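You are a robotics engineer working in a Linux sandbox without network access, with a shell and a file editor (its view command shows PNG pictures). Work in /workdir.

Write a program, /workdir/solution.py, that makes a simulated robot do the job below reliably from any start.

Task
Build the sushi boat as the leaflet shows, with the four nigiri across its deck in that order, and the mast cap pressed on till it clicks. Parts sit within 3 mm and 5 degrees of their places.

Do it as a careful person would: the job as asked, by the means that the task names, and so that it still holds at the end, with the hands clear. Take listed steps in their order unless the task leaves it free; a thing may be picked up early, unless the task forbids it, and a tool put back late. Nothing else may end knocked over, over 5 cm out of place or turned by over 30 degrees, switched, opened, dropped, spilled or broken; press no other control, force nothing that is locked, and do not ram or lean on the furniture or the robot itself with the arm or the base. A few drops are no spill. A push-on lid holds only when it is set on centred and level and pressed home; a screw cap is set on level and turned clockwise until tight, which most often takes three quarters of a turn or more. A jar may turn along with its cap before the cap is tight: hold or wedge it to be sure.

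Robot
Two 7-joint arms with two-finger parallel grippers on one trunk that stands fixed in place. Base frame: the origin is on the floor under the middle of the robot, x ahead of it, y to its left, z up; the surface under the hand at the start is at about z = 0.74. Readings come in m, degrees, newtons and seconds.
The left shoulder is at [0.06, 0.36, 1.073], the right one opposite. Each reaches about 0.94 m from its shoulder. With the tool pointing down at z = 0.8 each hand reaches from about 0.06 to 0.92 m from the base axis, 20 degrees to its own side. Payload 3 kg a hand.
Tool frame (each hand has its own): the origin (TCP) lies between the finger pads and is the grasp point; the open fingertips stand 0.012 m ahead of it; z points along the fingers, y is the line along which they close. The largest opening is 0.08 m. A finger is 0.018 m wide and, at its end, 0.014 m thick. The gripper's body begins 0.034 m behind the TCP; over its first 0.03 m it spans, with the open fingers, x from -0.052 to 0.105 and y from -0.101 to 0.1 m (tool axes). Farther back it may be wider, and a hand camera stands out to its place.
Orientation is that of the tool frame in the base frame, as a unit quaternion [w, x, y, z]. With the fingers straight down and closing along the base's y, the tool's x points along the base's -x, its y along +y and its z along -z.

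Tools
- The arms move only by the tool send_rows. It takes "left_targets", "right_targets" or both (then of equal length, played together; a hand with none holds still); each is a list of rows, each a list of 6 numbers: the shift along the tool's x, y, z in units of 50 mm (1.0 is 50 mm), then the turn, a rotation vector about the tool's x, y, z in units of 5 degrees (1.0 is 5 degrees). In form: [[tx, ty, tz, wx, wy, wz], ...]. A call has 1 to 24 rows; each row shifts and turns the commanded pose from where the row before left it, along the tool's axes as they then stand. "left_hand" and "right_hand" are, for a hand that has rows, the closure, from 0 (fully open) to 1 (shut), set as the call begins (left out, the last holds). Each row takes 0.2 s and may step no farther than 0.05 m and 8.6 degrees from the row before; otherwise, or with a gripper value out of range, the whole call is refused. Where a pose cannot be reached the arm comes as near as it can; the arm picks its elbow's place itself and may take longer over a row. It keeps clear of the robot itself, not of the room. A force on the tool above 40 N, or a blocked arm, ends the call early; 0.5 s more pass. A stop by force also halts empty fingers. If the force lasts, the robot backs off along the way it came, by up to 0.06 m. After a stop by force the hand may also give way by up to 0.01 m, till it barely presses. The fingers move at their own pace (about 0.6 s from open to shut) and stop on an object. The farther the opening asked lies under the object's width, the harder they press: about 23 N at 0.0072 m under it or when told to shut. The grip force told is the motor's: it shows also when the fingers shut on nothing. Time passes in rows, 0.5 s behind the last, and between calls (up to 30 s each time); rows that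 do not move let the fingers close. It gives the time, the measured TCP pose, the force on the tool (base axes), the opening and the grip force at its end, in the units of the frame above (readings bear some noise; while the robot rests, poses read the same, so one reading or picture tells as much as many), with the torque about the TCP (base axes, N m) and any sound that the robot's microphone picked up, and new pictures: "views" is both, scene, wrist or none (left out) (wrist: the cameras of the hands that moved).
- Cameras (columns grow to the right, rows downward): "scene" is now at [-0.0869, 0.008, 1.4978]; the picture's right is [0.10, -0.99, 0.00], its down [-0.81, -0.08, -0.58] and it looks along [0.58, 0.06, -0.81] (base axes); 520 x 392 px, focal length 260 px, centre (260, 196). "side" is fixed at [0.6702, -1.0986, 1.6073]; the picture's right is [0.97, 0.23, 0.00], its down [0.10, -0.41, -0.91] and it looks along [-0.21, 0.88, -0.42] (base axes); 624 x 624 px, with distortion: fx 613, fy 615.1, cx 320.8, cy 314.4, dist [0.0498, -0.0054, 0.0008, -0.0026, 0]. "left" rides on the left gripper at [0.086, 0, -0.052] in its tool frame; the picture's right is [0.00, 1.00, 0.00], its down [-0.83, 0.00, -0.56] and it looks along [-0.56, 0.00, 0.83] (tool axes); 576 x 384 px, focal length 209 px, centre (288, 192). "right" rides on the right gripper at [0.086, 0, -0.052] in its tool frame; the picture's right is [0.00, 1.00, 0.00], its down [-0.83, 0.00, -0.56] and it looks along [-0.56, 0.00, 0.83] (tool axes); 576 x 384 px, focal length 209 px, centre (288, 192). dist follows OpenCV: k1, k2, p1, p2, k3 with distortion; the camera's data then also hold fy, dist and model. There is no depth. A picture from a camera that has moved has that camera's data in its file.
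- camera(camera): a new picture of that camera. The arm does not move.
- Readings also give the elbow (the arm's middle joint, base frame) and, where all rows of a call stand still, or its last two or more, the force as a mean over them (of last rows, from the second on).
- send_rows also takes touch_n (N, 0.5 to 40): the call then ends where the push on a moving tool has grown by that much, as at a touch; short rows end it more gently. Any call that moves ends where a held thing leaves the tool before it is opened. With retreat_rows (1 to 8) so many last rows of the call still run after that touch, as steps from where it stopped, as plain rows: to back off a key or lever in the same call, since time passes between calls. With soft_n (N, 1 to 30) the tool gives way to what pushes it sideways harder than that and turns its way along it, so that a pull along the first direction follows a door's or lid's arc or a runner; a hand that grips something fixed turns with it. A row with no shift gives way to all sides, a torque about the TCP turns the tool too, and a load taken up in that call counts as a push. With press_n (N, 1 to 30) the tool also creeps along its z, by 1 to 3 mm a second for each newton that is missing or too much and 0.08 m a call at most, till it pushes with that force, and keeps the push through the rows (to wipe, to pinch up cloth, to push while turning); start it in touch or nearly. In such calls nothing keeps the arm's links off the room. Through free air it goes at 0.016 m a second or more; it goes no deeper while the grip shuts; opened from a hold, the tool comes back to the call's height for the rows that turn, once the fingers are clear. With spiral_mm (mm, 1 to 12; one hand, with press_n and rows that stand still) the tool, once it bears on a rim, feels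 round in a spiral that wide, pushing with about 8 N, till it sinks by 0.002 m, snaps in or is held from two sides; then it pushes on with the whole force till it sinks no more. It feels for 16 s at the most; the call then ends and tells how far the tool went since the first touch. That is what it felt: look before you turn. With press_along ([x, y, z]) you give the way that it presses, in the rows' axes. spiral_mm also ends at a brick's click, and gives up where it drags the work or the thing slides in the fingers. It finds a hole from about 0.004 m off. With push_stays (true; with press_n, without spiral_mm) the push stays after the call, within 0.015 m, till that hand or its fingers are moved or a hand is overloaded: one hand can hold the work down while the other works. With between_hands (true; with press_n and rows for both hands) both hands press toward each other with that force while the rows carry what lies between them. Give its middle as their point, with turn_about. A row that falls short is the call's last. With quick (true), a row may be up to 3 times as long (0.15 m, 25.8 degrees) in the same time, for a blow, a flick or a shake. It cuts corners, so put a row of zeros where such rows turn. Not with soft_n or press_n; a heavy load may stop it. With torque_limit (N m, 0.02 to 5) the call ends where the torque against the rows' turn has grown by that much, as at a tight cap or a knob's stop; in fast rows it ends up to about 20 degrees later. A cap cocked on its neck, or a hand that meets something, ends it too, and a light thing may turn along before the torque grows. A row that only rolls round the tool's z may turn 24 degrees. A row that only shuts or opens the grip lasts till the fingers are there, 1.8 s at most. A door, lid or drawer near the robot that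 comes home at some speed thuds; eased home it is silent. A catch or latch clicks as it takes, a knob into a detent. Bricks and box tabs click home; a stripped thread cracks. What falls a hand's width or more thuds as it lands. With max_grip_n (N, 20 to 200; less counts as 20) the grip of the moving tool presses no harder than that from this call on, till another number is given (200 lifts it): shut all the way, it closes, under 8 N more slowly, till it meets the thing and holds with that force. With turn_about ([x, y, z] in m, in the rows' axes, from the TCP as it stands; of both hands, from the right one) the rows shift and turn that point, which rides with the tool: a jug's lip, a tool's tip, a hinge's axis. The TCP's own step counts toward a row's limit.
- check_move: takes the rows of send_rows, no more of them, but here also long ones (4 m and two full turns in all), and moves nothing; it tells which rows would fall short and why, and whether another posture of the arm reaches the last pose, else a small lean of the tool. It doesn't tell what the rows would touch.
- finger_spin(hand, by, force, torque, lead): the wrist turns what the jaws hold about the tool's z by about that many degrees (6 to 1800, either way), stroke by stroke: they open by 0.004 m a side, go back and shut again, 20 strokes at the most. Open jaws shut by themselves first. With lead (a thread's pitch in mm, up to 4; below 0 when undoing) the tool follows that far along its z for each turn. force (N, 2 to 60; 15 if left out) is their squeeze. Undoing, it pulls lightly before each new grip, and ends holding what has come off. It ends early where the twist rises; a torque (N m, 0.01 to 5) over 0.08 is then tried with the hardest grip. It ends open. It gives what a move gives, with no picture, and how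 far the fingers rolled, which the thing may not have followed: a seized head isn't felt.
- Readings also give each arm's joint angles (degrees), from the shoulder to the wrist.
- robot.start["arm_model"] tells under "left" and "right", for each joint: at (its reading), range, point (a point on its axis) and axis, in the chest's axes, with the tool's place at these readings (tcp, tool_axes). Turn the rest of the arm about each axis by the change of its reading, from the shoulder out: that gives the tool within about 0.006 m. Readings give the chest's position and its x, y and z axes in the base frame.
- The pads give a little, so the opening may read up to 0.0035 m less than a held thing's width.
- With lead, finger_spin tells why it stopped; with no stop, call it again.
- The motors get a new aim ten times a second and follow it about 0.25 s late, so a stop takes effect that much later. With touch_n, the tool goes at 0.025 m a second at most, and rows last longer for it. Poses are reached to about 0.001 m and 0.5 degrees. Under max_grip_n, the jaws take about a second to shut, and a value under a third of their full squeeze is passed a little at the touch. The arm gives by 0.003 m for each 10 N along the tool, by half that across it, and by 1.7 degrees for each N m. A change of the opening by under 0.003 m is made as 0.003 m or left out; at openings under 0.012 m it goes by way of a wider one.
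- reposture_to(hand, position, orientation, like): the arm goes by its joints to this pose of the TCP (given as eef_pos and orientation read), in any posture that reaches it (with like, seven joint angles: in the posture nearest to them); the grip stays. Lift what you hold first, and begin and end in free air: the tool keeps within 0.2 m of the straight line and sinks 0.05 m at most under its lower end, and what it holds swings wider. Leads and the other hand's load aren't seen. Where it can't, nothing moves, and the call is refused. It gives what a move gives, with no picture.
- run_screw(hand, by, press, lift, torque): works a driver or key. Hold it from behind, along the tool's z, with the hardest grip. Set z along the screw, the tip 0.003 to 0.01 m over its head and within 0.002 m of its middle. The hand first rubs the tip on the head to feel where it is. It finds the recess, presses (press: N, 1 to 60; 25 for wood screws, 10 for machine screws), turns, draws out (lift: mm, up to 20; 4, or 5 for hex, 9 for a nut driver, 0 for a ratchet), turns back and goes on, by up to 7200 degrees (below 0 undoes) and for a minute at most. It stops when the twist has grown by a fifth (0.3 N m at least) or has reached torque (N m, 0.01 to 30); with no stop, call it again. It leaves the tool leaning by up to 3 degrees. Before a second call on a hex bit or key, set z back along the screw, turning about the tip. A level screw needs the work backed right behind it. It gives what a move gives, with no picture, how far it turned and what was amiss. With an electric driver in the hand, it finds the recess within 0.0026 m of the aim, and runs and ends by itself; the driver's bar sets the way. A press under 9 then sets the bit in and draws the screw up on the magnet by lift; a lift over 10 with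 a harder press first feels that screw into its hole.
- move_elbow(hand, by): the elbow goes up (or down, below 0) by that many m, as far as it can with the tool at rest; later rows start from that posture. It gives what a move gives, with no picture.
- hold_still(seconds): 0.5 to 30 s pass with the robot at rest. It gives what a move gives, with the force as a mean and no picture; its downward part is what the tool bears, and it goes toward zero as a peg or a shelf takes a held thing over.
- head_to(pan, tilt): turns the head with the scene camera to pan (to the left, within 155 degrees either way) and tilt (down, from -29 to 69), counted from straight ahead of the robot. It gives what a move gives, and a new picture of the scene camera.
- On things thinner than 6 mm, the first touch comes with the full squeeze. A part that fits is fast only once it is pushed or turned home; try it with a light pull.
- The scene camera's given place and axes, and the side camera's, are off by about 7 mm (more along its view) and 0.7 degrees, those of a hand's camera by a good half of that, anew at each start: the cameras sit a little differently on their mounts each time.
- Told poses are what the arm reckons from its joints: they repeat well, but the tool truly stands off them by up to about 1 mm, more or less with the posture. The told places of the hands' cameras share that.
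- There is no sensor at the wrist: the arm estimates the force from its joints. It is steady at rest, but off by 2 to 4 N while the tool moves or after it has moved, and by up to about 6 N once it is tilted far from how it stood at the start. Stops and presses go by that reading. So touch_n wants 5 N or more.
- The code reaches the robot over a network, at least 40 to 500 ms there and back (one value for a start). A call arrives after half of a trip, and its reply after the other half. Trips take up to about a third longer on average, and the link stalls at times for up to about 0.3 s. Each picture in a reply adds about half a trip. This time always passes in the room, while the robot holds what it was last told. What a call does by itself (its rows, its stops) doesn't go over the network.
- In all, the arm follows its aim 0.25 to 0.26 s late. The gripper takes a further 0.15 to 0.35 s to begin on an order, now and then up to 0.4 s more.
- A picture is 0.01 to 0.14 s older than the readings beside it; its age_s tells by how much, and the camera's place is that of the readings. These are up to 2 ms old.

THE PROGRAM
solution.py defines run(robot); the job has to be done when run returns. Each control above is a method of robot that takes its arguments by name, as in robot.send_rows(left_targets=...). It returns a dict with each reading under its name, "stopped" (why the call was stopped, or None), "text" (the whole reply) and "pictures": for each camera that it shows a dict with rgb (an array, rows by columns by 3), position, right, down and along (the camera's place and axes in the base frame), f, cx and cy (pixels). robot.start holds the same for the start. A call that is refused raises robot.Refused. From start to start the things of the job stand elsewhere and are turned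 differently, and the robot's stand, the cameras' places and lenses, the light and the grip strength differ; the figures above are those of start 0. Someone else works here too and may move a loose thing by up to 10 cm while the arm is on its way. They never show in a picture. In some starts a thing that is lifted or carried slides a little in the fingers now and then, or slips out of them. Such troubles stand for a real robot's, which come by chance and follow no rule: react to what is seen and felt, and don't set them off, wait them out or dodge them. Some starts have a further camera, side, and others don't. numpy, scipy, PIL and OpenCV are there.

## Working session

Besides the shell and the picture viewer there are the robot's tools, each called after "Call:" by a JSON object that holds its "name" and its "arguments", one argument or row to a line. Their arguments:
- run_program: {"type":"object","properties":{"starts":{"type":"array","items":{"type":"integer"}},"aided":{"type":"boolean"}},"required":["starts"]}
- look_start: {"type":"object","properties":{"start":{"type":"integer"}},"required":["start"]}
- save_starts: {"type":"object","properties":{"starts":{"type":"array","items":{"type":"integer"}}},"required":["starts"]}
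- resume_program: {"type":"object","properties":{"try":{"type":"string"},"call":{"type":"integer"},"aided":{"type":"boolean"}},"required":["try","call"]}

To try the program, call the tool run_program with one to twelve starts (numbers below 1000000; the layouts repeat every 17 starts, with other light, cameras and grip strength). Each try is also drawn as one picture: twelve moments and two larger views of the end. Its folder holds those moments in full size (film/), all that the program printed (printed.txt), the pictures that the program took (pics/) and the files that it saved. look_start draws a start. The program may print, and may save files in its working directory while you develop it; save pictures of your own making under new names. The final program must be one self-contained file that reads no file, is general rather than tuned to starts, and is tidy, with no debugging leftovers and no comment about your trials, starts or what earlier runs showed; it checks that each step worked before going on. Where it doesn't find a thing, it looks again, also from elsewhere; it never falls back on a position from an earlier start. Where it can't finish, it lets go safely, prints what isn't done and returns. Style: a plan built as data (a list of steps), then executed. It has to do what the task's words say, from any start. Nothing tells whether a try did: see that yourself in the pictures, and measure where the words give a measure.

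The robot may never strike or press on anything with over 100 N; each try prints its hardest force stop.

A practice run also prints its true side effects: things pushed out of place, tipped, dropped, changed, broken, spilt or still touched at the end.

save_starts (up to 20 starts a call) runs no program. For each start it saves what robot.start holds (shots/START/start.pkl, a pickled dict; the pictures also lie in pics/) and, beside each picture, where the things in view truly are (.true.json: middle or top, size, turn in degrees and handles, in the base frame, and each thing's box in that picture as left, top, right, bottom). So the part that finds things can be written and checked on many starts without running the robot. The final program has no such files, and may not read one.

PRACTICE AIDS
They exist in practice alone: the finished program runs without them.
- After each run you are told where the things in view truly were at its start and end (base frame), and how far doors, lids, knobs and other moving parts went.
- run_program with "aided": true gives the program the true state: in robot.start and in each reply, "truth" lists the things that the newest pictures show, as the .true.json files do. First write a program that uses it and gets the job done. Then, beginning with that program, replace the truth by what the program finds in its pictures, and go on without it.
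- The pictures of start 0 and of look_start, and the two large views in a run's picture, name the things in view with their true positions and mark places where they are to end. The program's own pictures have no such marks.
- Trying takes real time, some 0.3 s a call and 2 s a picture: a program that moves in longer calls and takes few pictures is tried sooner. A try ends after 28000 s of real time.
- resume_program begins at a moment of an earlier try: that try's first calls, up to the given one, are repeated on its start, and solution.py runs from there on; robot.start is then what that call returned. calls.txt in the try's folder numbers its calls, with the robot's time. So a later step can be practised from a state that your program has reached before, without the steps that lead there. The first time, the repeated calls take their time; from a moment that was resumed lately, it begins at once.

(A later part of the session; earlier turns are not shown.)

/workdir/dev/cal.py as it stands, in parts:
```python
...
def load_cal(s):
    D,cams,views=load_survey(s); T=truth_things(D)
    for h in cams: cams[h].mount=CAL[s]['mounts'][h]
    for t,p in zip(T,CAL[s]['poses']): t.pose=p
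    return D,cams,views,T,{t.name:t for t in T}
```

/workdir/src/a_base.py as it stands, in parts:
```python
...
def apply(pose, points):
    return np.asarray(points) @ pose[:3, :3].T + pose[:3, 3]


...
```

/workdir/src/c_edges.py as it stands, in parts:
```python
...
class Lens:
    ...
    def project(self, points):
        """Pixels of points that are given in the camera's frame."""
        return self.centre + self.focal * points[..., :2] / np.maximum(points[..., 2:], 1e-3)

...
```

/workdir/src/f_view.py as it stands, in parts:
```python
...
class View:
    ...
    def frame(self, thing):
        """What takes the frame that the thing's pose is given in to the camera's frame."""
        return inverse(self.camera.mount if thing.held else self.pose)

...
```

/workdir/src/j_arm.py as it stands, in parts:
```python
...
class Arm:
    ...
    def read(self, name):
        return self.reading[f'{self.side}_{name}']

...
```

```bash
cd /workdir && cat src/c_edges.py src/c_hues.py src/d_chain.py src/e_parts.py
```

```text
# ---------------------------------------------------------------- fitting edges to pictures

def sample(image, pixels):
    """The image at sub-pixel places (an array whose last axis is column, row)."""
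    flat = pixels.reshape(-1, 2).astype(np.float32)
    padded = np.vstack([flat, np.zeros((-len(flat) % 1000 + 1000, 2), np.float32)]).reshape(-1, 1000, 2)
    values = cv2.remap(image, padded[..., 0], padded[..., 1], cv2.INTER_LINEAR, borderMode=cv2.BORDER_REPLICATE)
    return values.reshape(-1, *image.shape[2:])[:len(flat)].reshape(*pixels.shape[:-1], *image.shape[2:])


class Lens:
    def __init__(self, picture):
        self.focal = picture['f']
        self.centre = np.array([picture['cx'], picture['cy']]) - 0.5
        self.size = np.array(picture['rgb'].shape[1::-1])

    def project(self, points):
        """Pixels of points that are given in the camera's frame."""
        return self.centre + self.focal * points[..., :2] / np.maximum(points[..., 2:], 1e-3)

    def covers(self, points, border=4):
        pixels = self.project(points)
        return (points[..., 2] > 0.02) & ((pixels > border) & (pixels < self.size - 1 - border)).all(axis=-1)


def edge_normals(points, tangents, lens):
    pixels = lens.project(points)
    along = unit(lens.project(points + 1e-4 * tangents) - pixels)
    return pixels, np.c_[-along[:, 1], along[:, 0]]


def crowded(pixels, normals, numbers):
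    """Which edge points have another edge running so close by that the two blur together."""
    result = np.zeros(len(pixels), bool)
    first, second = cKDTree(pixels).query_pairs(4.0, output_type='ndarray').T
    across = np.abs(((pixels[first] - pixels[second]) * normals[first]).sum(axis=1))
    close = ((numbers[first] != numbers[second]) & (across > 0.35) & (across < 2.6)
             & (np.abs((normals[first] * normals[second]).sum(axis=1)) > 0.9))
    result[first[close]] = result[second[close]] = True
    return result


def contrasts(image, pixels, normals, reach):
    """How fast the colour changes along each normal, at every half pixel from -reach to reach."""
    offsets = np.arange(-reach - 0.75, reach + 0.8, 0.5)
    along = np.c_[normals[:, 1], -normals[:, 0]]
    places = pixels[:, None] + offsets[:, None] * normals[:, None]
    profile = sum(sample(image, places + aside * along[:, None]) for aside in (-1.2, 0, 1.2)) / 3
    change = profile[:, 3:] - profile[:, :-3]
    return np.sqrt(np.einsum('ijk,ijk->ij', change, change))


def find_edges(image, pixels, normals, reach):
    """The offset along each normal to the likeliest edge within reach, and its contrast."""
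    slope = contrasts(image, pixels, normals, reach + 0.5)
    offsets = np.arange(-reach, reach + 0.1, 0.5)
    before, middle, after = slope[:, :-2], slope[:, 1:-1], slope[:, 2:]
    peaks = np.where((middle >= before) & (middle > after), middle, 0)
    best = np.arange(len(pixels)), (peaks * np.exp(-0.5 * (offsets / (0.7 * reach)) ** 2)).argmax(axis=1)
    bend = np.minimum(before[best] - 2 * middle[best] + after[best], -1e-9)
    fine = np.clip(0.25 * (before[best] - after[best]) / bend, -0.25, 0.25)
    return offsets[best[1]] + fine, peaks[best]


def pixel_slopes(points, normals, lens):
    """How far an edge moves across itself (pixels) per shift of its points in the camera's frame."""
    sideways = (normals * points[:, :2]).sum(axis=1) / points[:, 2]
    return np.c_[normals, -sideways] * lens.focal / points[:, 2:]


# ---------------------------------------------------------------- colours

PALETTE = {
    'table': '231812 3d2b24 503930 55423e 664c42 725b57 6f656c 8f828e',
    'walnut': '221109 342628 543a30 6e5855 9b92a1',
    'pine': '77634a 9f886f bba994 c3ab8b e0c8ac dfcfc1 f8e6cc',
    'oak': '412413 7d5b41 9d765d a98b7f c6aeb2',
    'green': '5d6a3f 60753b 78904e 819878 8ea663 a6bdaa',
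    'blue': '101220 29283e 1b2c59 343f6a 2c4a8c 7d91cc',
    'red': '5b110e 76322e 9a2521 a93b3c 9f5f6d dcb6d4',
    'tuna': '801922 782b2e a72733 bb384b b65465 b77e91',
    'prawn': '8d5450 b17674 d8786f de9898 e9b3ba f1cdd9',
    'omelette': '826828 c2a026 c0a347 eecf41 fcec73 ebde99',
    'mackerel': '4d5c75 637494 748bb2 889abb 98b1da bbd2f4',
    'rice': '7a7a83 98989e aeb2c3 c8c8cc eef1f8',
    'cloth': '1e284e 882423 999398 b4b0b8 ccc9d2 eef1f8',
    'paper': '64646c 7a6d58 969aaa b2b2be ccd1e4 eef1f8',
    'slate': '303440 3f4659 484a57 545d73 78829f',
    'brass': '361c09 462803 6b4817 977845 a07c24 e8cc70 fff6dc',
}


def tone(rgb):
    """Colours as points in a space in which one unit is about what a material varies by."""
    logs = np.log(rgb + 16.0)
    chroma = logs[:, :2] - logs[:, 1:]
    size = np.linalg.norm(chroma, axis=1, keepdims=True) / 0.4 + 1e-6
    chroma = chroma * np.arcsinh(size) / size
    return np.c_[chroma @ [1, 1] / 0.12, chroma @ [1, -1] / 0.07, logs.mean(axis=1) / 0.17]


@lru_cache(maxsize=None)
def likelihoods(material):
    """How well each of 64 x 64 x 64 colours suits the material."""
    swatches = tone(np.array([list(bytes.fromhex(code)) for code in PALETTE[material].split()]))
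    colours = tone(np.indices((64, 64, 64)).reshape(3, -1).T * 4 + 2)
    return np.mean([(1 + ((colours - swatch) ** 2).sum(axis=1) / 6) ** -4.5 for swatch in swatches], axis=0)


@lru_cache(maxsize=None)
def odds(material, instead):
    """How far each colour speaks for the material (up to 1) or against it (down to -1)."""
    rivals = likelihoods(instead) + 0.04 * sum(likelihoods(other) for other in PALETTE if other != material)
    return np.clip(np.log(likelihoods(material) / (rivals + 3e-4)) / 2, -1, 1).astype(np.float32)


# ---------------------------------------------------------------- kinematics

class Chain:
    """Forward and inverse kinematics of one arm, for many postures at once."""

    def __init__(self, model, chest):
        self.zero = np.array(model['at']) * DEG
        self.low, self.high = np.array(model['range']).T * DEG
        self.points = apply(chest, model['point'])
        self.axes = unit(np.array(model['axis']) @ chest[:3, :3].T)
        self.tool = chest @ from_axes(model['tcp'], model['tool_axes'])
        self.cross = np.array([np.cross(np.eye(3), axis) for axis in self.axes])

    def forward(self, joints):
        """Tool poses, and the points and axes of the joints."""
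        angles = np.atleast_2d(joints) - self.zero
        count = len(angles)
        frame = np.tile(np.eye(4), (count, 1, 1))
        step = frame.copy()
        points, axes = np.empty((count, 7, 3)), np.empty((count, 7, 3))
        sines, versines = np.sin(angles), 1 - np.cos(angles)
        for j, (point, axis, cross) in enumerate(zip(self.points, self.axes, self.cross)):
            points[:, j] = frame[:, :3, :3] @ point + frame[:, :3, 3]
            axes[:, j] = frame[:, :3, :3] @ axis
            step[:, :3, :3] = (np.eye(3) + sines[:, j, None, None] * cross
                               + versines[:, j, None, None] * (cross @ cross))
            step[:, :3, 3] = point - step[:, :3, :3] @ point
            frame = frame @ step
        return frame @ self.tool, points, axes

    def solve(self, targets, seeds, relax=0.3, rounds=40):
        """Postures near the seeds that reach the targets, and whether they do."""
        joints = np.array(seeds, float)
        for i in range(rounds + 1):
            tools, points, axes = self.forward(joints)
            twist = Rotation.from_matrix(targets[:, :3, :3] @ tools[:, :3, :3].transpose(0, 2, 1))
            error = np.c_[targets[:, :3, 3] - tools[:, :3, 3], 0.3 * twist.as_rotvec()]
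            if i == rounds:
                break
            levers = np.cross(axes, tools[:, None, :3, 3] - points)
            jacobian = np.concatenate([levers, 0.3 * axes], axis=2).transpose(0, 2, 1)
            wish = -relax * self.strain_slope(joints) * (i < rounds - 10)
            error = error - (jacobian @ wish[..., None])[..., 0]
            square = jacobian @ jacobian.transpose(0, 2, 1) + 2e-4 * np.eye(6)
            step = wish + (jacobian.transpose(0, 2, 1) @ np.linalg.solve(square, error[..., None]))[..., 0]
            step /= np.maximum(1, np.abs(step).max(axis=1, keepdims=True) / 0.35)
            joints = np.clip(joints + step, self.low + 4 * DEG, self.high - 4 * DEG)
        return joints, np.linalg.norm(error, axis=1) < 0.5 * MM

    def excess(self, joints):
        """How far each joint is inside the last part of its range (signed)."""
        margin = np.array([30, 20, 30, 25, 30, 25, 30]) * DEG
        low = self.low + margin + np.array([0, 0, 0, 20, 0, 20, 0]) * DEG
        return joints - np.clip(joints, low, self.high - margin)

    def strain_slope(self, joints):
        slope = self.excess(joints)
        slope[:, 2] += 0.4 * joints[:, 2]
        return slope

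    def strain(self, joints):
        """A cost that is low with the elbow up and all joints well inside their ranges."""
        return 6 * (self.excess(joints) ** 2).sum(axis=1) + 0.4 * joints[:, 2] ** 2 + 0.1 * joints[:, 4] ** 2

    def postures(self, targets):
        """The easiest posture for each target and its strain (inf where there is none)."""
        targets = np.array(targets)
        reach = targets[:, :3, 3] - self.points[0]
        bearing = np.arctan2(reach[:, 1], reach[:, 0])
        seeds = np.tile(np.array([0, 20, 0, 115, 0, 50, 0]) * DEG, (3, len(targets), 1))
        seeds[..., 0] = bearing * self.axes[0, 2]
        seeds[..., 6] = np.array([[-150], [-45], [60]]) * DEG
        joints, reached = self.solve(np.tile(targets, (3, 1, 1)), seeds.reshape(-1, 7))
        strain = np.where(reached, self.strain(joints), np.inf).reshape(3, -1)
        best = strain.argmin(axis=0), np.arange(len(targets))
        return joints.reshape(3, -1, 7)[best], strain[best]


# ---------------------------------------------------------------- the models

HULL_TOP = 52
SOCKET, PEG, PIN_X, PIN_Y = 160, -148, 75, 61.6


def hull_shape():
    """The origin is the middle of the recess, level with the top; x points to the bow."""
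    side = [(-180, 50), (-140, 64.2), (-90, 73.2), (0, 76.3), (90, 73.2), (150, 58.3), (210, 34.4), (260, 5.3)]
    flank = [(-105, 48), (-105, 70.5), *side[2:5], (105, 69.5), (105, 48)]
    slabs = [mirrored(side[:2] + flank[1:2]), mirrored(flank[5:6] + side[5:]), flank, [(x, -y) for x, y in flank]]
    solids = [Solid(prism(slab, -12, 0), 'pine', drawn=False) for slab in slabs]
    solids += [Solid(prism(mirrored(side), -14, -12), 'pine', drawn=False),
               Solid(prism(mirrored(side), -HULL_TOP, -14), 'walnut', drawn=False),
               Solid(block(10, 10, 0, 8, PEG) + ring(8, 8, 10, PEG), 'pine'),
               Solid(block(16, 16, 0, 14, SOCKET), 'walnut'),
               Solid([(x, y, z) for x, z in ((216, 0), (247, 0), (272, 28), (258, 35)) for y in (-6, 6)], drawn=False)]
    solids += [Solid(lathe([(2.9, 0), (2.9, 8.8), (1.9, 10)], x, y), smooth=True)
               for x in (-PIN_X, PIN_X) for y in (-PIN_Y, PIN_Y)]
    lines = (loop(prism(mirrored(side), 0)) + loop(ring(105, 48, 0)) + loop(ring(105, 48, -12))
             + loop(ring(6.2, 6.2, 14, SOCKET)))
    return Shape(solids, lines, spacing=5)


def deck_shape():
    solids = [Solid(block(104.3, 47.2, 0, 12), 'green', drawn=False)]
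    solids += [Solid(block(3.9, 35, 12, 28, x), 'walnut') for x in (-100.3, 100.3)]
    return Shape(solids, loop(ring(104.3, 47.2, 12)), spacing=4)


def railing_shape():
    return Shape([Solid(block(87, 6, 17, 25), 'red'), Solid(block(83.8, 6, 0, 17), 'red')], spacing=4)


def cabin_shape():
    return Shape([Solid(block(22, 22, 0, 38), 'pine'), Solid(block(8, 8, 38, 44) + ring(6, 6, 46), 'pine')])


def roof_shape():
    return Shape([Solid(block(27, 27, 0, 10) + ring(4, 4, 26), 'blue'),
                  Solid(lathe([(3.2, 26), (3.2, 28), (0.5, 33)]), 'brass', smooth=True)])


def nigiri_shape(colour):
    """An arch of topping along y on a rounded block of rice."""
    top = [(29.8 * u, 25.5 - 6.3 * u * u) for u in np.linspace(-1, 1, 7)]
    under = [(29.8 * u, 19.2 - 5.7 * u * u) for u in np.linspace(-1, 1, 7)]
    solids = [Solid([(x, y, z) for x in (-13.2, 13.2) for y, z in top[k:k + 2] + under[k:k + 2]], colour, drawn=False)
              for k in range(6)]
    solids.append(Solid(ring(8.5, 21, 0) + block(11, 21, 2.5, 20) + block(8.5, 23.4, 2.5, 20), 'rice', smooth=True))
    if colour == 'omelette':
        solids.append(Solid(block(13.5, 5, 18, 26) + ring(11.3, 5, 2), 'walnut', drawn=False))
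    lines = [edge for x in (-13.2, 13.2) for edge in loop([(x, y, z) for y, z in top + under[::-1]])]
    lines += [((-13.2, y, z), (13.2, y, z)) for y, z in (top[0], top[-1], under[0], under[-1])]
    return Shape(solids, lines)


def mast_shape():
    return Shape([Solid(ring(4, 4, 0) + block(6, 6, 2.5, 75), 'walnut'), Solid(block(8.9, 8.9, 75, 80), 'walnut'),
                  Solid(block(4, 4, 80, 167) + ring(3, 3, 171), 'walnut'),
                  Solid(lathe([(3.05, 171), (3.05, 179.7), (1.75, 181)]), 'brass', smooth=True)])


def sail_shape():
    solids = [Solid(block(46, 7, z, z + 8.3), 'walnut') for z in (0, 77.7)]
    solids += [Solid(block(42, 1.2, 8.3, 77.7, y=y), 'cloth') for y in (-5.6, 5.6)]
    return Shape(solids, loop(ring(4.4, 4.4, 86)))


def cap_shape():
    knob = [(7.5, 11), (9.2, 14), (9.4, 17), (8.2, 20), (5.1, 23.5), (0.5, 27)]
    return Shape([Solid(lathe([(8, 0), (8, 11)]), 'brass', smooth=True), Solid(lathe(knob), 'brass', smooth=True)],
                 spacing=2)


def stand_shape():
    return Shape([Solid(block(50.5, 62, 0, 26), 'oak'), Solid(block(4, 4, 26, 50, -8, 45), drawn=False)], spacing=5)


def joined(*members):
    """One shape made of several, each with its pose."""
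    return Shape([Solid(apply(pose, solid.corners) / MM, solid.colour, solid.smooth, solid.drawn)
                  for shape, pose in members for solid in shape.solids], spacing=5)


def slate_shape():
    return Shape([Solid(block(115, 45, 0, 12), 'slate')], spacing=5)


def leaflet_shape():
    """A board that leans back along y, with its prop behind it."""
    face = [(-210, -96.5, 2), (210, -96.5, 2), (210, 96.5, 267), (-210, 96.5, 267)]
    back = [(x, y + 2, z - 2) for x, y, z in face]
    prop = back + [(x, 98.5, 0) for x in (-210, 210)]
    return Shape([Solid(face + back, 'paper', drawn=False), Solid(prop, drawn=False)], loop(face), spacing=10)


@lru_cache(maxsize=None)
def hand_shape(opening, margin, whole=True):
    """The gripper in its tool frame, grown by the margin except at the pads and the fingertips."""
    solids = [Solid(block(32 + margin, 101 + margin, -100, margin - 34))]
    if whole:
        solids += [Solid(block(10 + margin, 22 + margin, -80, margin - 36, x=-42)),
                   Solid(block(37 + margin, 25 + margin, -85, margin - 34, x=68)),
                   Solid(block(44 + margin, 44 + margin, -190, -100))]
    sections = [[(9, 0, 13.2, 12.3), (9, 0, 14.7, -7)], [(10, 6, 14.7, -7), (11, 6, 22.6, -19), (11, 3, 26, -34)]]
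    for side, section in itertools.product((-1, 1), sections):
        solids.append(Solid([(i * (half + margin / 2), side * (opening / 2 + y), z)
                             for half, inner, outer, z in section for i in (-1, 1)
                             for y in (inner, outer + margin / 2)]))
    return Shape(solids)
```

```bash
cd /workdir && cat src/f_view.py src/g_fit.py src/h_find.py
```

```text
# ---------------------------------------------------------------- pictures

@dataclass(eq=False)
class Thing:
    """Its pose is in the base frame or, while it is held, in the frame of the tool."""
    name: str
    shape: Shape
    pose: np.ndarray = None
    held: bool = False
    folds: int = 1                              # it is the same after so many equal turns about z
    rests: list = field(default_factory=list)   # the ways it can lie; none for a thing that is never tilted
    grips: list = field(default_factory=list)

    @property
    def middle(self):
        return apply(self.pose, self.shape.middle)

    @cached_property
    def spins(self):
        return np.array([turn('z', 360 * k / self.folds) for k in range(self.folds)])

    def at(self, pose):
        return replace(self, pose=pose)


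class Camera:
    """A hand's camera: where it is said to sit on the tool, and where it has been found to sit."""

    def __init__(self, lens, nominal):
        self.lens, self.nominal, self.mount = lens, nominal, nominal

    def viewpoint(self, target, distance, bearing, elevation):
        """The tool's pose that makes the camera look at the target from this direction (degrees)."""
        tool = turn('z', bearing) @ turn('y', elevation - 56) @ POINT_DOWN
        camera = tool @ self.mount
        return shift(*(target - distance * camera[:3, 2] - camera[:3, 3])) @ tool


class View:
    def __init__(self, camera, rgb, tool, opening):
        self.camera, self.lens, self.rgb, self.tool = camera, camera.lens, rgb, tool
        self.image = rgb.astype(np.float32) / 255
        self.hand = Thing('hand', hand_shape(round(opening / MM) - 1, 3, whole=False), shift(z=MM), held=True)

    @property
    def pose(self):
        return self.tool @ self.camera.mount

    def frame(self, thing):
        """What takes the frame that the thing's pose is given in to the camera's frame."""
        return inverse(self.camera.mount if thing.held else self.pose)

    def unhidden(self, points, others):
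        """Which of these points in the camera's frame are in the picture, with nothing before them."""
        seen = self.lens.covers(points)
        for other in [self.hand, *others]:
            back = inverse(self.frame(other) @ other.pose)
            seen[seen] = ~other.shape.hides(apply(back, points[seen]), back[:3, 3])
        return seen

    def edges_of(self, thing, scene):
        """Indices of the thing's edge points that show here."""
        pose, edges = self.frame(thing) @ thing.pose, thing.shape.edges
        index = np.flatnonzero(edges.facing(inverse(pose)[:3, 3]))
        others = [other for other in scene if other.name != thing.name]
        return index[self.unhidden(apply(pose, edges.points[index]), [thing, *others])]

    def outline(self, thing, solid):
        """The pixels that a solid of a thing covers, as a polygon."""
        corners = apply(self.frame(thing) @ thing.pose, solid.corners)
        ahead, behind = corners[corners[:, 2] > 0.01], corners[corners[:, 2] <= 0.01]
        cuts = [a + (b - a) * (a[2] - 0.01) / (a[2] - b[2]) for a in ahead for b in behind]
        pixels = self.lens.project(np.vstack([ahead, *cuts])) if len(ahead) else [(-9, -9)]
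        return cv2.convexHull(np.round(pixels).astype(np.int32))

    def evidence(self, materials, scene):
        """How far each pixel speaks for each material; known things account for the pixels that they cover."""
        coarse = self.rgb.astype(np.int32) // 4
        codes = (coarse[..., 0] * 64 + coarse[..., 1]) * 64 + coarse[..., 2]
        maps = np.array([odds(material, 'table')[codes] for material in materials])
        covers = {}
        for thing in [self.hand, *scene]:
            for solid in thing.shape.solids:
                cover = covers.setdefault(solid.colour, np.zeros(codes.shape, np.uint8))
                cv2.fillConvexPoly(cover, self.outline(thing, solid), 1)
        for colour, cover in covers.items():
            inside = np.nonzero(cv2.dilate(cover, np.ones((3, 3), np.uint8)))
            for material, layer in zip(materials, maps):
                beyond = 2 * odds(material, colour)[codes[inside]] - 1 if colour else 0
                layer[inside] = np.maximum(np.minimum(layer[inside], beyond), -1 if colour == 'slate' else 0)
        maps[:, [0, -1]] = maps[:, :, [0, -1]] = 0
        return maps


# ---------------------------------------------------------------- fitting poses
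# A slack tells how far a pose may be off: in mm along, then in degrees about, each axis of its frame.

FIT_UNITS = np.repeat([MM, DEG], 3)
FREE = (5, 5, 4, 8, 8, 8)
LEVEL = (8, 8, 0.5, 0.2, 0.2, 8)
MOUNT_SLACK = (3, 3, 7, 0.3, 0.3, 0.3)


def nudged(thing, step):
    """The thing's pose after a shift and a turn about its middle."""
    middle = thing.middle
    return shift(*middle) @ from_vector(step * FIT_UNITS) @ shift(*-middle) @ thing.pose


class Trace:
    """Edge points of a thing in a picture, and how fast they move across their edges with its pose or the camera's."""

    def __init__(self, thing, view, index):
        frame, edges = view.frame(thing), thing.shape.edges
        pose = frame @ thing.pose
        points = apply(pose, edges.points[index])
        self.view, self.numbers = view, edges.numbers[index]
        self.pixels, self.normals = edge_normals(points, edges.tangents[index] @ pose[:3, :3].T, view.lens)
        slopes = pixel_slopes(points, self.normals, view.lens)
        twists = np.cross(points - apply(frame, thing.middle), slopes)
        self.by_thing = np.c_[slopes @ frame[:3, :3], twists @ frame[:3, :3]] * FIT_UNITS
        self.by_camera = -np.c_[slopes, np.cross(points, slopes)] * FIT_UNITS

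    def match(self, reach):
        """Offsets to the edges in the picture, and how far each can be trusted."""
        offsets, contrast = find_edges(self.view.image, self.pixels, self.normals, reach)
        weights = np.minimum(1, contrast / max(0.12, 0.05 * reach)) ** 2 / (1 + (offsets / (0.3 * reach)) ** 2) ** 2
        return offsets, weights * np.where(crowded(self.pixels, self.normals, self.numbers), 0.1, 1)


def traces(thing, views, scene):
    shown = [(view, view.edges_of(thing, scene)) for view in views]
    return [Trace(thing, view, index) for view, index in shown if len(index) > 3]


def scan(thing, slack, views, scene, reach=24):
    """Moves a thing to where, within its slack, its edges meet the most contrast."""
    found, random = traces(thing, views, scene), np.random.default_rng(0)
    if not found:
        return
    keep = random.permutation(sum(len(trace.pixels) for trace in found))[:800]
    slopes = np.vstack([trace.by_thing for trace in found])[keep]
    profiles = np.vstack([contrasts(trace.view.image, trace.pixels, trace.normals, reach) for trace in found])[keep]
    profiles = profiles / (profiles + 0.15)
    profiles[:, [0, -1]] = profiles.mean()
    steps = np.zeros((1, 6))
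    for scale, blur in ((1, 3), (0.5, 2.5), (0.3, 2), (0.2, 1.5), (0.1, 1), (0.05, 1)):
        steps = np.vstack([steps, random.choice(steps, 1200) + random.normal(size=(1200, 6)) * slack * scale])
        places = np.clip(np.rint(2 * (steps @ slopes.T + reach)), 0, 4 * reach).astype(int)
        scores = gaussian_filter1d(profiles, blur, axis=1)[np.arange(len(keep)), places].mean(axis=1)
        steps = steps[np.argsort(0.002 * ((steps / slack) ** 2).sum(axis=1) - scores)[:20]]
    thing.pose = nudged(thing, steps[0])


def adjust(slacks, views, scene, reaches=(3, 3, 2, 2, 1.5, 1.5), cameras=()):
    """Moves things, each with its slack, and cameras on their mounts, till the edges fall on those in the pictures."""
    movers = [*slacks, *cameras]
    stiffness = 1 / np.ravel([*slacks.values()] + [MOUNT_SLACK] * len(cameras)) ** 2.0
    moved = np.zeros((len(movers), 6))
    for number, reach in enumerate(reaches):
        if number % 4 == 0:
            shown = {(thing, view): view.edges_of(thing, scene) for thing in slacks for view in views}
        matrix, pull = np.diag(stiffness), -stiffness * moved.ravel()
        for (thing, view), index in shown.items():
            if len(index) > 3:
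                trace = Trace(thing, view, index)
                offsets, weights = trace.match(reach)
                slopes = np.zeros((len(index), len(movers), 6))
                slopes[:, movers.index(thing)] = trace.by_thing
                if view.camera in cameras:
                    slopes[:, movers.index(view.camera)] = trace.by_camera
                slopes = slopes.reshape(len(index), -1)
                matrix += slopes.T @ (slopes * weights[:, None])
                pull += slopes.T @ (weights * offsets)
        steps = np.linalg.solve(matrix, pull).reshape(-1, 6)
        moved += steps
        for mover, step in zip(movers, steps):
            if mover in slacks:
                mover.pose = nudged(mover, step)
            else:
                mover.mount = mover.mount @ from_vector(step * FIT_UNITS)


def edge_support(thing, views, scene):
    """The share of the thing's edge points in view that lie on an edge of the picture."""
    hits = [trace.match(3)[1] > 0.08 for trace in traces(thing, views, scene)]
    return np.concatenate(hits).mean() if hits else 0


def fit(thing, slack, views, scene):
    """Fits a thing to the edges in the pictures and gives the support that it finds there."""
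    scan(thing, slack, views, scene)
    adjust({thing: slack}, views, scene)
    return edge_support(thing, views, scene)


# ---------------------------------------------------------------- finding things

WORK_AREA = np.array([(0.22, -0.7), (0.86, 0.7)])
LEVELS = TABLE + np.array([0, 12, 26, HULL_TOP - 12, HULL_TOP]) * MM


class Search:
    """Tries poses of a thing against the colours in some pictures."""

    def __init__(self, thing, views, scene):
        self.thing, self.shape, self.views, self.scene = thing, thing.shape, views, scene
        self.random = np.random.default_rng(0)
        skin, probes = self.shape.skin, self.shape.probes
        self.points, self.normals = skin.points[probes], skin.normals[probes]
        materials, self.layers = np.unique(skin.colours[probes], return_inverse=True)
        self.maps = [view.evidence(materials, scene) for view in views]

    def scores(self, poses):
        """For each pose: the evidence for it, and the most that these pictures could give."""
        total, most = np.zeros((2, len(poses)))
        points, normals = self.points.T.astype(np.float32), self.normals.T.astype(np.float32)
        for view, maps in zip(self.views, self.maps):
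            local = view.frame(self.thing) @ poses
            middles = self.middles(local)
            near = view.lens.covers(middles, -100)
            local = local[near].astype(np.float32)
            x, y, z = (local[:, :3, :3] @ points + local[:, :3, 3:]).transpose(1, 0, 2)
            scale = np.float32(view.lens.focal) / np.maximum(z, 0.01)
            columns, rows = (np.clip(value * scale + np.float32(centre + 0.5), 0, int(size - 1)).astype(np.int32)
                             for value, centre, size in zip((x, y), view.lens.centre, view.lens.size))
            facing = -((local[:, None, :3, 3] @ local[:, :3, :3])[:, 0] @ normals + (points * normals).sum(axis=0))
            weights, values = np.maximum(facing, 0), maps[self.layers, rows, columns]
            share = 1 / np.linalg.norm(middles[near], axis=1) / len(self.layers)
            total[near] += share * (weights * values).sum(axis=1)
            most[near] += share * (weights * (values != 0)).sum(axis=1)
        return total, most

    def middles(self, poses):
        return poses[:, :3, :3] @ self.shape.middle + poses[:, :3, 3]

    def possible(self, poses):
        """Those of the poses that are in the work area and not inside another thing."""
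        middles = self.middles(poses)
        free = ((middles[:, :2] > WORK_AREA[0]) & (middles[:, :2] < WORK_AREA[1] + self.shape.radius / 2)).all(axis=1)
        points = self.points[:15] @ poses[:, :3, :3].transpose(0, 2, 1) + poses[:, None, :3, 3]
        for other in self.scene:
            near = free & (np.linalg.norm(middles - other.middle, axis=1) < self.shape.radius + other.shape.radius)
            back = inverse(other.pose)
            free[near] = ((other.shape.depth(apply(back, middles[near])) > 3 * MM)
                          & ((other.shape.depth(apply(back, points[near])) < -3 * MM).sum(axis=1) < 4))
        return poses[free]

    def guesses(self, layer, lifts, count):
        """Poses that put some point of one material on the line of sight through a pixel of its colour."""
        rays = []
        for view, maps in zip(self.views, self.maps):
            rows, columns = np.nonzero(cv2.blur(maps[layer], (3, 3)) > 0.3)
            sights = np.c_[(np.c_[columns, rows] - view.lens.centre) / view.lens.focal, np.ones(len(rows))]
            rays.append(np.c_[np.tile(view.pose[:3, 3], (len(rows), 1)), sights @ view.pose[:3, :3].T])
        rays = np.vstack(rays)
        rays = self.random.choice(rays, 8 * count if len(rays) else 0)
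        resting = [raised(rest, TABLE + lift * MM - self.shape.lowest(rest))
                   for rest in self.thing.rests or [np.eye(4)] for lift in lifts]
        poses = self.random.choice(resting, len(rays))
        spins = Rotation.from_rotvec(np.outer(self.random.uniform(0, 2 * np.pi, len(rays)), UP))
        poses[:, :3, :3] = spins.as_matrix() @ poses[:, :3, :3]
        points = self.random.choice(self.points[self.layers == layer], len(rays))
        points = (poses[:, :3, :3] @ points[..., None])[..., 0] + poses[:, :3, 3]
        reach = (points[:, 2] - rays[:, 2]) / np.minimum(rays[:, 5], -0.01)
        poses[:, :3, 3] += rays[:, :3] + reach[:, None] * rays[:, 3:] - points
        return self.possible(poses)[:count]

    def varied(self, poses, steps):
        """The poses, each shifted and turned about the shape's middle by its step."""
        result = poses.copy()
        result[:, :3, :3] = Rotation.from_rotvec(steps[:, 3:]).as_matrix() @ poses[:, :3, :3]
        result[:, :3, 3] += self.middles(poses) + steps[:, :3] - self.middles(result)
        return result

    def climb(self, poses, slack, rounds, brood=32):
        """Moves each pose, again and again, to the mean of the best among others near it."""
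        spread = np.tile(slack * FIT_UNITS, (len(poses), 1))
        for _ in range(rounds):
            steps = self.random.normal(size=(len(poses), brood, 6)) * spread[:, None]
            scores = self.scores(self.varied(np.repeat(poses, brood, axis=0), steps.reshape(-1, 6)))[0]
            best = np.take_along_axis(steps, np.argsort(-scores.reshape(-1, brood, 1), axis=1)[:, :6], axis=1)
            poses = self.varied(poses, best.mean(axis=1))
            spread = 0.55 * spread + 0.42 * np.sqrt((best ** 2).mean(axis=1))
        return poses

    def distinct(self, poses, count, distance, angle):
        """The best of the poses, without those that are near a better one."""
        poses, chosen = poses[np.argsort(-self.scores(poses)[0])], []
        while len(poses) and len(chosen) < count:
            chosen.append(poses[0])
            twins = (poses[0] @ self.thing.spins)[:, :3, :3].reshape(-1, 9)
            cosines = ((poses[:, :3, :3].reshape(-1, 9) @ twins.T).max(axis=1) - 1) / 2
            distances = np.linalg.norm(self.middles(poses) - self.middles(poses[:1]), axis=1)
            poses = poses[(distances > distance) | (cosines < np.cos(angle * DEG))]
        return np.reshape(chosen, (-1, 4, 4))

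    def candidates(self, lifts):
        radius = self.shape.radius
        step = max(4, radius / MM / 12)
        slack = np.array([step, step, 3, 8, 8, 15] if self.thing.rests else [step, step, 0, 0, 0, 8])
        poses = np.vstack([self.guesses(layer, lifts, 10 * count) for layer, count in enumerate(np.bincount(self.layers))])
        poses = self.distinct(poses, 24, radius / 2, 30)
        for rounds, count, scale in ((5, 6, 1), (14, 4, 0.6)):
            if len(poses):
                poses = self.distinct(self.possible(self.climb(poses, slack * scale, rounds)), count, radius / 4, 20)
        return poses


def levelled(thing):
    """The thing's pose set flat on the surface that it seems to rest on, or None if it clearly leans."""
    ups = np.vstack([(rest @ thing.spins)[:, 2, :3] for rest in thing.rests or [np.eye(4)]]) @ thing.pose[:3, :3].T
    up = ups[ups[:, 2].argmax()]
    axis = np.cross(up, UP)
    pose = nudged(thing, np.r_[0, 0, 0, unit(axis) * np.arctan2(np.linalg.norm(axis), up[2]) / DEG])
    lifts = LEVELS - thing.shape.lowest(pose)
    return raised(pose, lifts[np.abs(lifts).argmin()]) if up[2] > np.cos(25 * DEG) else None


def fit_resting(thing, views, scene):
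    """Fits a thing to the edges in the pictures, as lying flat unless leaning suits them better; gives the support."""
    fits = []
    for pose, slack, credit in ((levelled(thing), LEVEL, 1), (thing.pose if thing.rests else None, FREE, 0.92)):
        if pose is not None:
            trial = thing.at(pose)
            fits.append((credit * fit(trial, slack, views, scene), trial.pose))
    support, thing.pose = max(fits, key=lambda pair: pair[0])
    return support


def find(thing, views, scene, lifts=(0, 12)):
    """The pose at which both the colours and the edges show the thing, or None."""
    search, best, merit = Search(thing, views, scene), None, 0
    for pose in search.candidates(lifts if thing.rests else [0]):
        trial = thing.at(pose)
        support = fit_resting(trial, views, scene)
        (total,), (most,) = search.scores(trial.pose[None])
        DBG.append((thing.name, trial.pose, total, most, support))
        if total * support ** 2 > merit:
            best, merit = trial.pose, total * support ** 2
    return best
```

```bash
cd /workdir && cat src/j_arm.py dev/lib.py dev/t6.py dev/all6.sh dev/cal.py dev/truthfit.py dev/e8.py
```

```text
# ---------------------------------------------------------------- moving an arm

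ROW_UNITS = np.repeat([0.05, 5 * DEG], 3)
FULLY_OPEN = 0.08


def camera_pose(picture):
    return from_axes(picture['position'], [picture['right'], picture['down'], picture['along']])


@dataclass
class Load:
    """A thing in a hand, and its pose in the tool's frame."""
    thing: 'Thing'
    pose: np.ndarray


class Arm:
    def __init__(self, robot, side):
        self.robot, self.side, self.reading = robot, side, robot.start
        start = robot.start
        self.chain = Chain(start['arm_model'][side], from_axes(start['chest position'], start['chest axes']))
        picture = start['pictures'][side]
        self.camera = Camera(Lens(picture), inverse(self.pose) @ camera_pose(picture))
        self.aim, self.load = self.pose, None

    def read(self, name):
        return self.reading[f'{self.side}_{name}']

    @property
    def pose(self):
        pose = shift(*self.read('eef_pos'))
        pose[:3, :3] = Rotation.from_quat(np.roll(self.read('orientation'), -1)).as_matrix()
        return pose

    @property
    def joints(self):
        return np.array(self.read('joint angles')) * DEG

    @property
    def opening(self):
        return self.read('finger_gap')

    def take_picture(self):
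        picture = self.robot.camera(camera=self.side)['pictures'][self.side]
        return View(self.camera, picture['rgb'], camera_pose(picture) @ inverse(self.camera.nominal), self.opening)

    def send(self, rows, **options):
        """Plays the rows and tells why they were stopped, if they were."""
        for first in range(0, len(rows), 24):
            self.reading = self.robot.send_rows(**{f'{self.side}_targets': rows[first:first + 24]}, **options)
            if self.reading['stopped']:
                break
        return self.reading['stopped']

    def move(self, goal, stride=0.03, touch=None, rest=2):
        """Goes in a straight line. Tells whether it got there: with touch (N) it ends at a touch instead."""
        poses = line(self.aim, goal, stride, 6)
        rows = [(to_vector(inverse(a) @ b) / ROW_UNITS).tolist() for a, b in zip(poses, poses[1:])]
        stopped = self.send(rows + [[0.0] * 6] * rest, **({'touch_n': touch} if touch else {}))
        if stopped and 'as much as was asked' in stopped:
            fine = line(self.aim, goal, 0.2 * MM, 6)
            self.aim = min(fine, key=lambda pose: np.linalg.norm((pose - self.pose)[:3, 3]))
            return False
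        self.aim = self.pose if stopped else goal
        if stopped:
            raise Setback(stopped)
        return True

    def settle(self, goal):
        """Goes to a pose in free air, and takes out what friction in the joints leaves of the way."""
        self.move(goal)
        for _ in range(3):
            distance, angle = apart(self.pose, goal)
            if distance > 5 * MM or angle > 3:
                self.aim = self.pose
                raise Setback('the arm fell short')
            if distance < 0.3 * MM and angle < 0.17:
                break
            self.move(self.aim @ inverse(self.pose) @ goal, rest=1)

    def set_fingers(self, opening):
        closure = float(np.clip(1 - opening / FULLY_OPEN, 0, 1))
        if self.send([[0.0] * 6] * 4, **{f'{self.side}_hand': closure}):
            self.aim = self.pose

    def press(self, force, rows=10):
        """Pushes along the fingers with this force (N) and tells what was heard."""
        start = self.aim
        self.send([[0.0] * 6] * rows, press_n=force)
        sunk = (inverse(start) @ self.pose)[2, 3] + 0.55 * MM * abs(self.read('contact_force')[2])
        self.aim = start @ shift(z=sunk)
        return str(self.reading.get('heard', ''))

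    def clearance(self, pose, obstacles, opening=None, margin=3):
        hand = hand_shape(round((self.opening if opening is None else opening) / MM), margin)
        return hand.clearance(pose, obstacles)

    def links_clear(self, joints, obstacles):
        """Whether the forearm and the wrist keep off the table and the obstacles in all these postures."""
        points = self.chain.forward(joints)[1]
        elbow, wrist, flange = points[:, 3], points[:, 4], points[:, 6]
        centres = np.vstack([(elbow + wrist) / 2, (elbow + 3 * wrist) / 4, wrist, flange])
        high = obstacles[obstacles[:, 2] > centres[:, 2].min() - 0.1][::3]
        return centres[:, 2].min() > TABLE + 0.1 and not (cKDTree(centres).query(high)[0] < 0.09).any()

    def passes(self, poses, obstacles, margin):
        """Whether the hand and its load keep the margin from the obstacles at all these poses."""
        return all(self.clearance(pose, obstacles) > margin and
                   (not self.load or self.load.thing.shape.clearance(pose @ self.load.pose, obstacles) > margin)
                   for pose in poses)

    def legs(self, start, end, depth=3):
        """Postures to pass on the way between two, so that the tool stays near the straight line."""
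        path = np.linspace(start, end, 13)
        tools = self.chain.forward(path)[0]
        straight = np.linspace(tools[0, :3, 3], tools[-1, :3, 3], 13)
        stray = tools[:, :3, 3] - straight
        if depth and (stray[:, 2].min() < -0.015 or np.abs(stray).max() > 0.08):
            middle, reached = self.chain.solve((shift(*-stray[6]) @ tools[6])[None], path[6:7], relax=0, rounds=15)
            if reached[0]:
                return self.legs(start, middle[0], depth - 1) + self.legs(middle[0], end, depth - 1)
        return [end]

    def routes(self, goal, obstacles):
        """Free ways to the goal, the lowest first: each is a pose to rise to and the postures to swing through."""
        posture, strain = self.chain.postures([goal])
        lowest = min(self.aim[2, 3], goal[2, 3])
        for level in np.arange(lowest, max(lowest, 1.15) + 0.01, 0.025) if np.isfinite(strain[0]) else []:
            risen, over = (raised(pose, max(0, level - pose[2, 3])) for pose in (self.aim, goal))
            if not self.passes([risen, over], obstacles, 0.015):
                continue
            ends, reached = self.chain.solve(np.array([risen, over]), [self.joints, posture[0]], relax=0, rounds=15)
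            if not reached.all():
                continue
            postures = self.legs(*ends)
            path = np.vstack([np.linspace(a, b, 2 + int(np.abs(b - a).max() / (2.5 * DEG)))
                              for a, b in zip([ends[0]] + postures, postures)])
            upright = line(self.aim, risen, 0.01, 6)[1:] + line(goal, over, 0.01, 6)
            if (self.passes(self.chain.forward(path)[0], obstacles, 0.015) and self.links_clear(path, obstacles)
                    and self.passes(upright, obstacles, 0)):
                yield risen, postures

    def swing(self, posture):
        pose = self.chain.forward(posture)[0][0]
        orientation = np.roll(Rotation.from_matrix(pose[:3, :3]).as_quat(), 1)
        self.reading = self.robot.reposture_to(hand=self.side, position=pose[:3, 3].tolist(),
                                               orientation=orientation.tolist(), like=(posture / DEG).tolist())
        self.aim = self.pose if self.reading['stopped'] else pose
        if self.reading['stopped']:
            raise Setback(self.reading['stopped'])

    def travel(self, goal, obstacles):
        """Rises as far as it must, swings over to the goal and comes down to it."""
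        for _ in range(3):
            risen, postures = next(self.routes(goal, obstacles), (None, None))
            if postures is None:
                break
            if risen[2, 3] > self.aim[2, 3] + MM:
                self.move(risen, rest=0)
            try:
                for posture in postures:
                    self.swing(posture)
            except self.robot.Refused:
                self.move(raised(self.aim, 0.04), rest=0)
                continue
            return self.move(goal)
        raise Setback('found no free way')
"""dev helpers: load the sources and the survey data"""
import sys,pickle,time,glob,os
FILES=sorted(glob.glob('/workdir/src/*.py'))
for f in FILES: exec(compile(open(f).read(),f,'exec'))
np.set_printoptions(precision=2,suppress=True,linewidth=200)
STARTS=sorted(int(os.path.basename(f)[1:-4]) for f in glob.glob('/workdir/data/s*.pkl'))
def qpose(r,h):
    q=r[h+'_orientation']; T=shift(*r[h+'_eef_pos']); T[:3,:3]=Rotation.from_quat([q[1],q[2],q[3],q[0]]).as_matrix(); return T
def load_survey(s):
    D=pickle.load(open(f'/workdir/data/s{s}.pkl','rb')); st=D['start']
    cams={h:Camera(Lens(st['pictures'][h]),inverse(qpose(st,h))@camera_pose(st['pictures'][h])) for h in ('left','right')}
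    views=[View(cams[h],p['rgb'],camera_pose(p)@inverse(cams[h].nominal),o) for h,p,o in D['log']]
    return D,cams,views
def draw(views,things,out,cols=3,scale=1.0,scene=None,focus=None,size=(300,300)):
    ims=[]
    for i,v in enumerate(views):
        im=cv2.resize((255*(v.rgb[...,::-1]/255.)**0.8).astype('u1'),None,fx=scale,fy=scale,interpolation=cv2.INTER_CUBIC)
        n=0
        for t in things:
            ix=v.edges_of(t,scene if scene is not None else things)
            if len(ix)<4: continue
            px=v.lens.project(apply(v.frame(t)@t.pose,t.shape.edges.points[ix])); w=Trace(t,v,ix).match(3)[1]
            if t is focus: n=len(ix)
            for p,ww in zip(px,w): cv2.circle(im,tuple(np.round(((p+.5)*scale-.5)*8).astype(int)),5,(0,255,0) if ww>0.08 else (255,0,255),-1,cv2.LINE_AA,3)
        if focus is not None:
            if not n: continue
            c=v.lens.project(apply(v.frame(focus),focus.middle))*scale; im=cv2.getRectSubPix(im,size,(round(c[0])+.5,round(c[1])+.5))
        im=np.ascontiguousarray(im[::-1,::-1]); cv2.putText(im,str(i),(5,20),0,0.6,(0,255,255),2); ims.append(im)
    while len(ims)%cols: ims.append(ims[0]*0)
    im=np.vstack([np.hstack(ims[i:i+cols]) for i in range(0,len(ims),cols)])
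    if out: cv2.imwrite(out,im)
    return im
exec(open('/workdir/dev/cal.py').read())
def symerr(t,P,n):
    best=None
    for k in range(n):
        d=inverse(t.pose)@P@turn('z',360*k/n); a=np.linalg.norm(to_vector(d)[3:])/DEG
        if best is None or a<best: best=a
    return np.linalg.norm(apply(P,t.shape.middle)-t.middle)/MM,best
SYM=dict(hull=1,leaflet=1,slate=2,deck=2,stand=1,railing=2,railing2=2,roof=4,cabin=4,tuna=2,omelette=2,prawn=2,mackerel=2,cap=72)
I=np.eye(4); DBG=[]
RACK=joined((STAND,I),(SH['boat sail'][1],shift(-0.008,0.045,0.026)))
for s in (map(int,sys.argv[1:]) if sys.argv[1:] else STARTS):
    D,cams,views,T,N=load_cal(s); scene=[]; line_=f'{s:2d}'; t0=time.time(); log=[]
    for h in cams:
        p=D['start']['pictures'][h]; views.append(View(cams[h],p['rgb'],camera_pose(p)@inverse(cams[h].nominal),0.08))
    for n in ['hull','leaflet','slate','deck','railing','railing2','stand','roof','cabin','tuna','omelette','prawn','mackerel','cap']:
        sh=RACK if n=='stand' else N[n].shape
        rests=[]
        if n in('tuna','omelette','prawn','mackerel'): rests=[I,turn('y',90)]
        if n=='cap': rests=[turn('y',85),I]
        if n in('roof','cabin','railing','railing2','deck'): rests=[I]
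        th=Thing(n,sh,folds=SYM[n],rests=rests); DBG.clear()
        P=find(th,views,scene)
        if P is None: line_+=' '+n+' NONE!'; continue
        t=min((t for t in T if t.name[:5]==n[:5]),key=lambda t:np.linalg.norm(t.middle-apply(P,t.shape.middle)))
        def err(P):
            d,a=symerr(t,P,SYM[n])
            if t.tilt and n!='cap': a=abs(tilt_of(P)-t.tilt)
            return d,a
        d,a=err(P)
        log+=[(s,n,*err(q),tot,most,sup,q is P) for _,q,tot,most,sup in DBG]
        if d>2.5 or a>4: line_+=f' {n[:4]} {d:.0f}/{a:.0f}'+('!' if d>8 or a>15 else ' ')
        if d>15: line_+=str(apply(P,sh.middle))
        scene.append(Thing(n,t.shape,P))
        if n=='stand': scene+=[N['mast'],N['sail']]
    print(line_,'%.0fs'%(time.time()-t0),flush=True); pickle.dump(log,open(f'/tmp/log{s}.pkl','wb'))
export OMP_NUM_THREADS=1 OPENBLAS_NUM_THREADS=1; (python dev/t6.py 0 1 2 3 4 5 6 7 8 9 10 11 12 > /tmp/a.txt &  python dev/t6.py 13 14 15 16 17 21 22 23 25 27 29 30 > /tmp/b.txt; wait); cat /tmp/a.txt /tmp/b.txt | cut -c1-330
exec(open('/workdir/dev/truthfit.py').read().split("if __name__")[0])
CAL=pickle.load(open('/workdir/data/calib.pkl','rb'))
def load_cal(s):
    D,cams,views=load_survey(s); T=truth_things(D)
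    for h in cams: cams[h].mount=CAL[s]['mounts'][h]
    for t,p in zip(T,CAL[s]['poses']): t.pose=p
    return D,cams,views,T,{t.name:t for t in T}
exec(open('/workdir/dev/lib.py').read())
SH={'boat hull':('hull',hull_shape()),'bamboo deck':('deck',deck_shape()),'boat cabin':('cabin',cabin_shape()),'cabin roof':('roof',roof_shape()),
'boat railing':('railing',railing_shape()),'boat mast':('mast',mast_shape()),'boat sail':('sail',sail_shape()),'tuna nigiri':('tuna',nigiri_shape('tuna')),
'omelette nigiri':('omelette',nigiri_shape('omelette')),'prawn nigiri':('prawn',nigiri_shape('prawn')),'mackerel nigiri':('mackerel',nigiri_shape('mackerel')),
'mast cap':('cap',cap_shape()),'sushi slate':('slate',slate_shape()),'sushi boat leaflet':('leaflet',leaflet_shape())}
STAND=stand_shape()
def truth_things(D):
    out=[]
    for t in D['truth']:
        n,sh=SH[t['name']]; c=np.array(t['centre'])
        R=turn('z',t['yaw'])
        if n=='cap': R=turn('z',t['yaw']+180)@turn('y',85)
        P=shift(*c)@R@shift(*-sh.middle)
        if n=='hull': P=shift(c[0],c[1],0.792)@R@shift(-0.046)
        th=Thing(n+'2' if any(o.name==n for o in out) else n,sh,P); th.tilt=t['tilt']; th.truth=t; out.append(th)
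        if n=='mast': th=Thing('stand',STAND,shift(c[0]+0.040,c[1]+0.030,TABLE)@turn('z',-90)); th.tilt=0; out.append(th)
    return out
if __name__=='__main__':
  for s in map(int,sys.argv[1:]):
    D,cams,views=load_survey(s); T=truth_things(D); N={t.name:t for t in T}
    t0=time.time(); P0={t:t.pose for t in T}
    adjust({N['hull']:LEVEL},views,T,(8,8,6,6,4,3,2,2,1.5,1.5),list(cams.values()))
    print(s,'%.1fs'%(time.time()-t0),[to_vector(inverse(c.nominal)@c.mount)/FIT_UNITS for c in cams.values()],to_vector(inverse(P0[N['hull']])@N['hull'].pose)/FIT_UNITS)
  draw(views,T,'v/d.png')
import pickle
SURVEY = [(0.48, 0.33, 0), (0.53, 0.42, -90), (0.62, 0.33, 180), (0.56, 0.02, 180), (0.55, 0.02, 0), (0.53, 0.25, 90)]
def run(robot):
    arms={s:Arm(robot,s) for s in ('left','right')}; log=[]; truth={}
    none=np.zeros((0,3))
    park=lambda a,k:a.travel(shift(0.38,0.5*k,1.08)@POINT_DOWN,none)
    park(arms['right'],-1)
    for s,k in (('left',1),('right',-1)):
        a=arms[s]
        for x,y,b in SURVEY:
            try: a.travel(a.camera.viewpoint(np.array([x,k*y,TABLE]),0.36,k*b,70),none)
            except Setback as e: print('setback',s,x,y,b,e); continue
            r=robot.camera(camera=s); p=r['pictures'][s]
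            log.append((s,p,a.opening))
            for t in r['truth']: truth[t['name'],tuple(t['centre'])]=t
        park(a,k)
    pickle.dump(dict(log=log,truth=list(truth.values()),start=robot.start),open('survey.pkl','wb'))
```

```bash
cd /workdir && cat > dev/t7.py <<'EOF'
exec(open('/workdir/dev/cal.py').read())
ims=[]
for s in map(int,sys.argv[1:]):
    D,cams,views,T,N=load_cal(s)
    row=[]
    for v in views[6:]:
        c=v.lens.project(apply(v.frame(N['stand']),N['stand'].middle+[0,0,0.04]))
        im=(255*(v.rgb[...,::-1]/255.)**0.8).astype('u1')
        im=cv2.getRectSubPix(im,(130,130),(round(c[0])+.5,round(c[1])+.5))
        row.append(cv2.resize(im[::-1,::-1],None,fx=2,fy=2,interpolation=cv2.INTER_CUBIC))
    ims.append(np.hstack(row))
cv2.imwrite('v/d.png',np.vstack(ims))
EOF
python dev/t7.py 6 8 12 23
```

```text
(no output)
```

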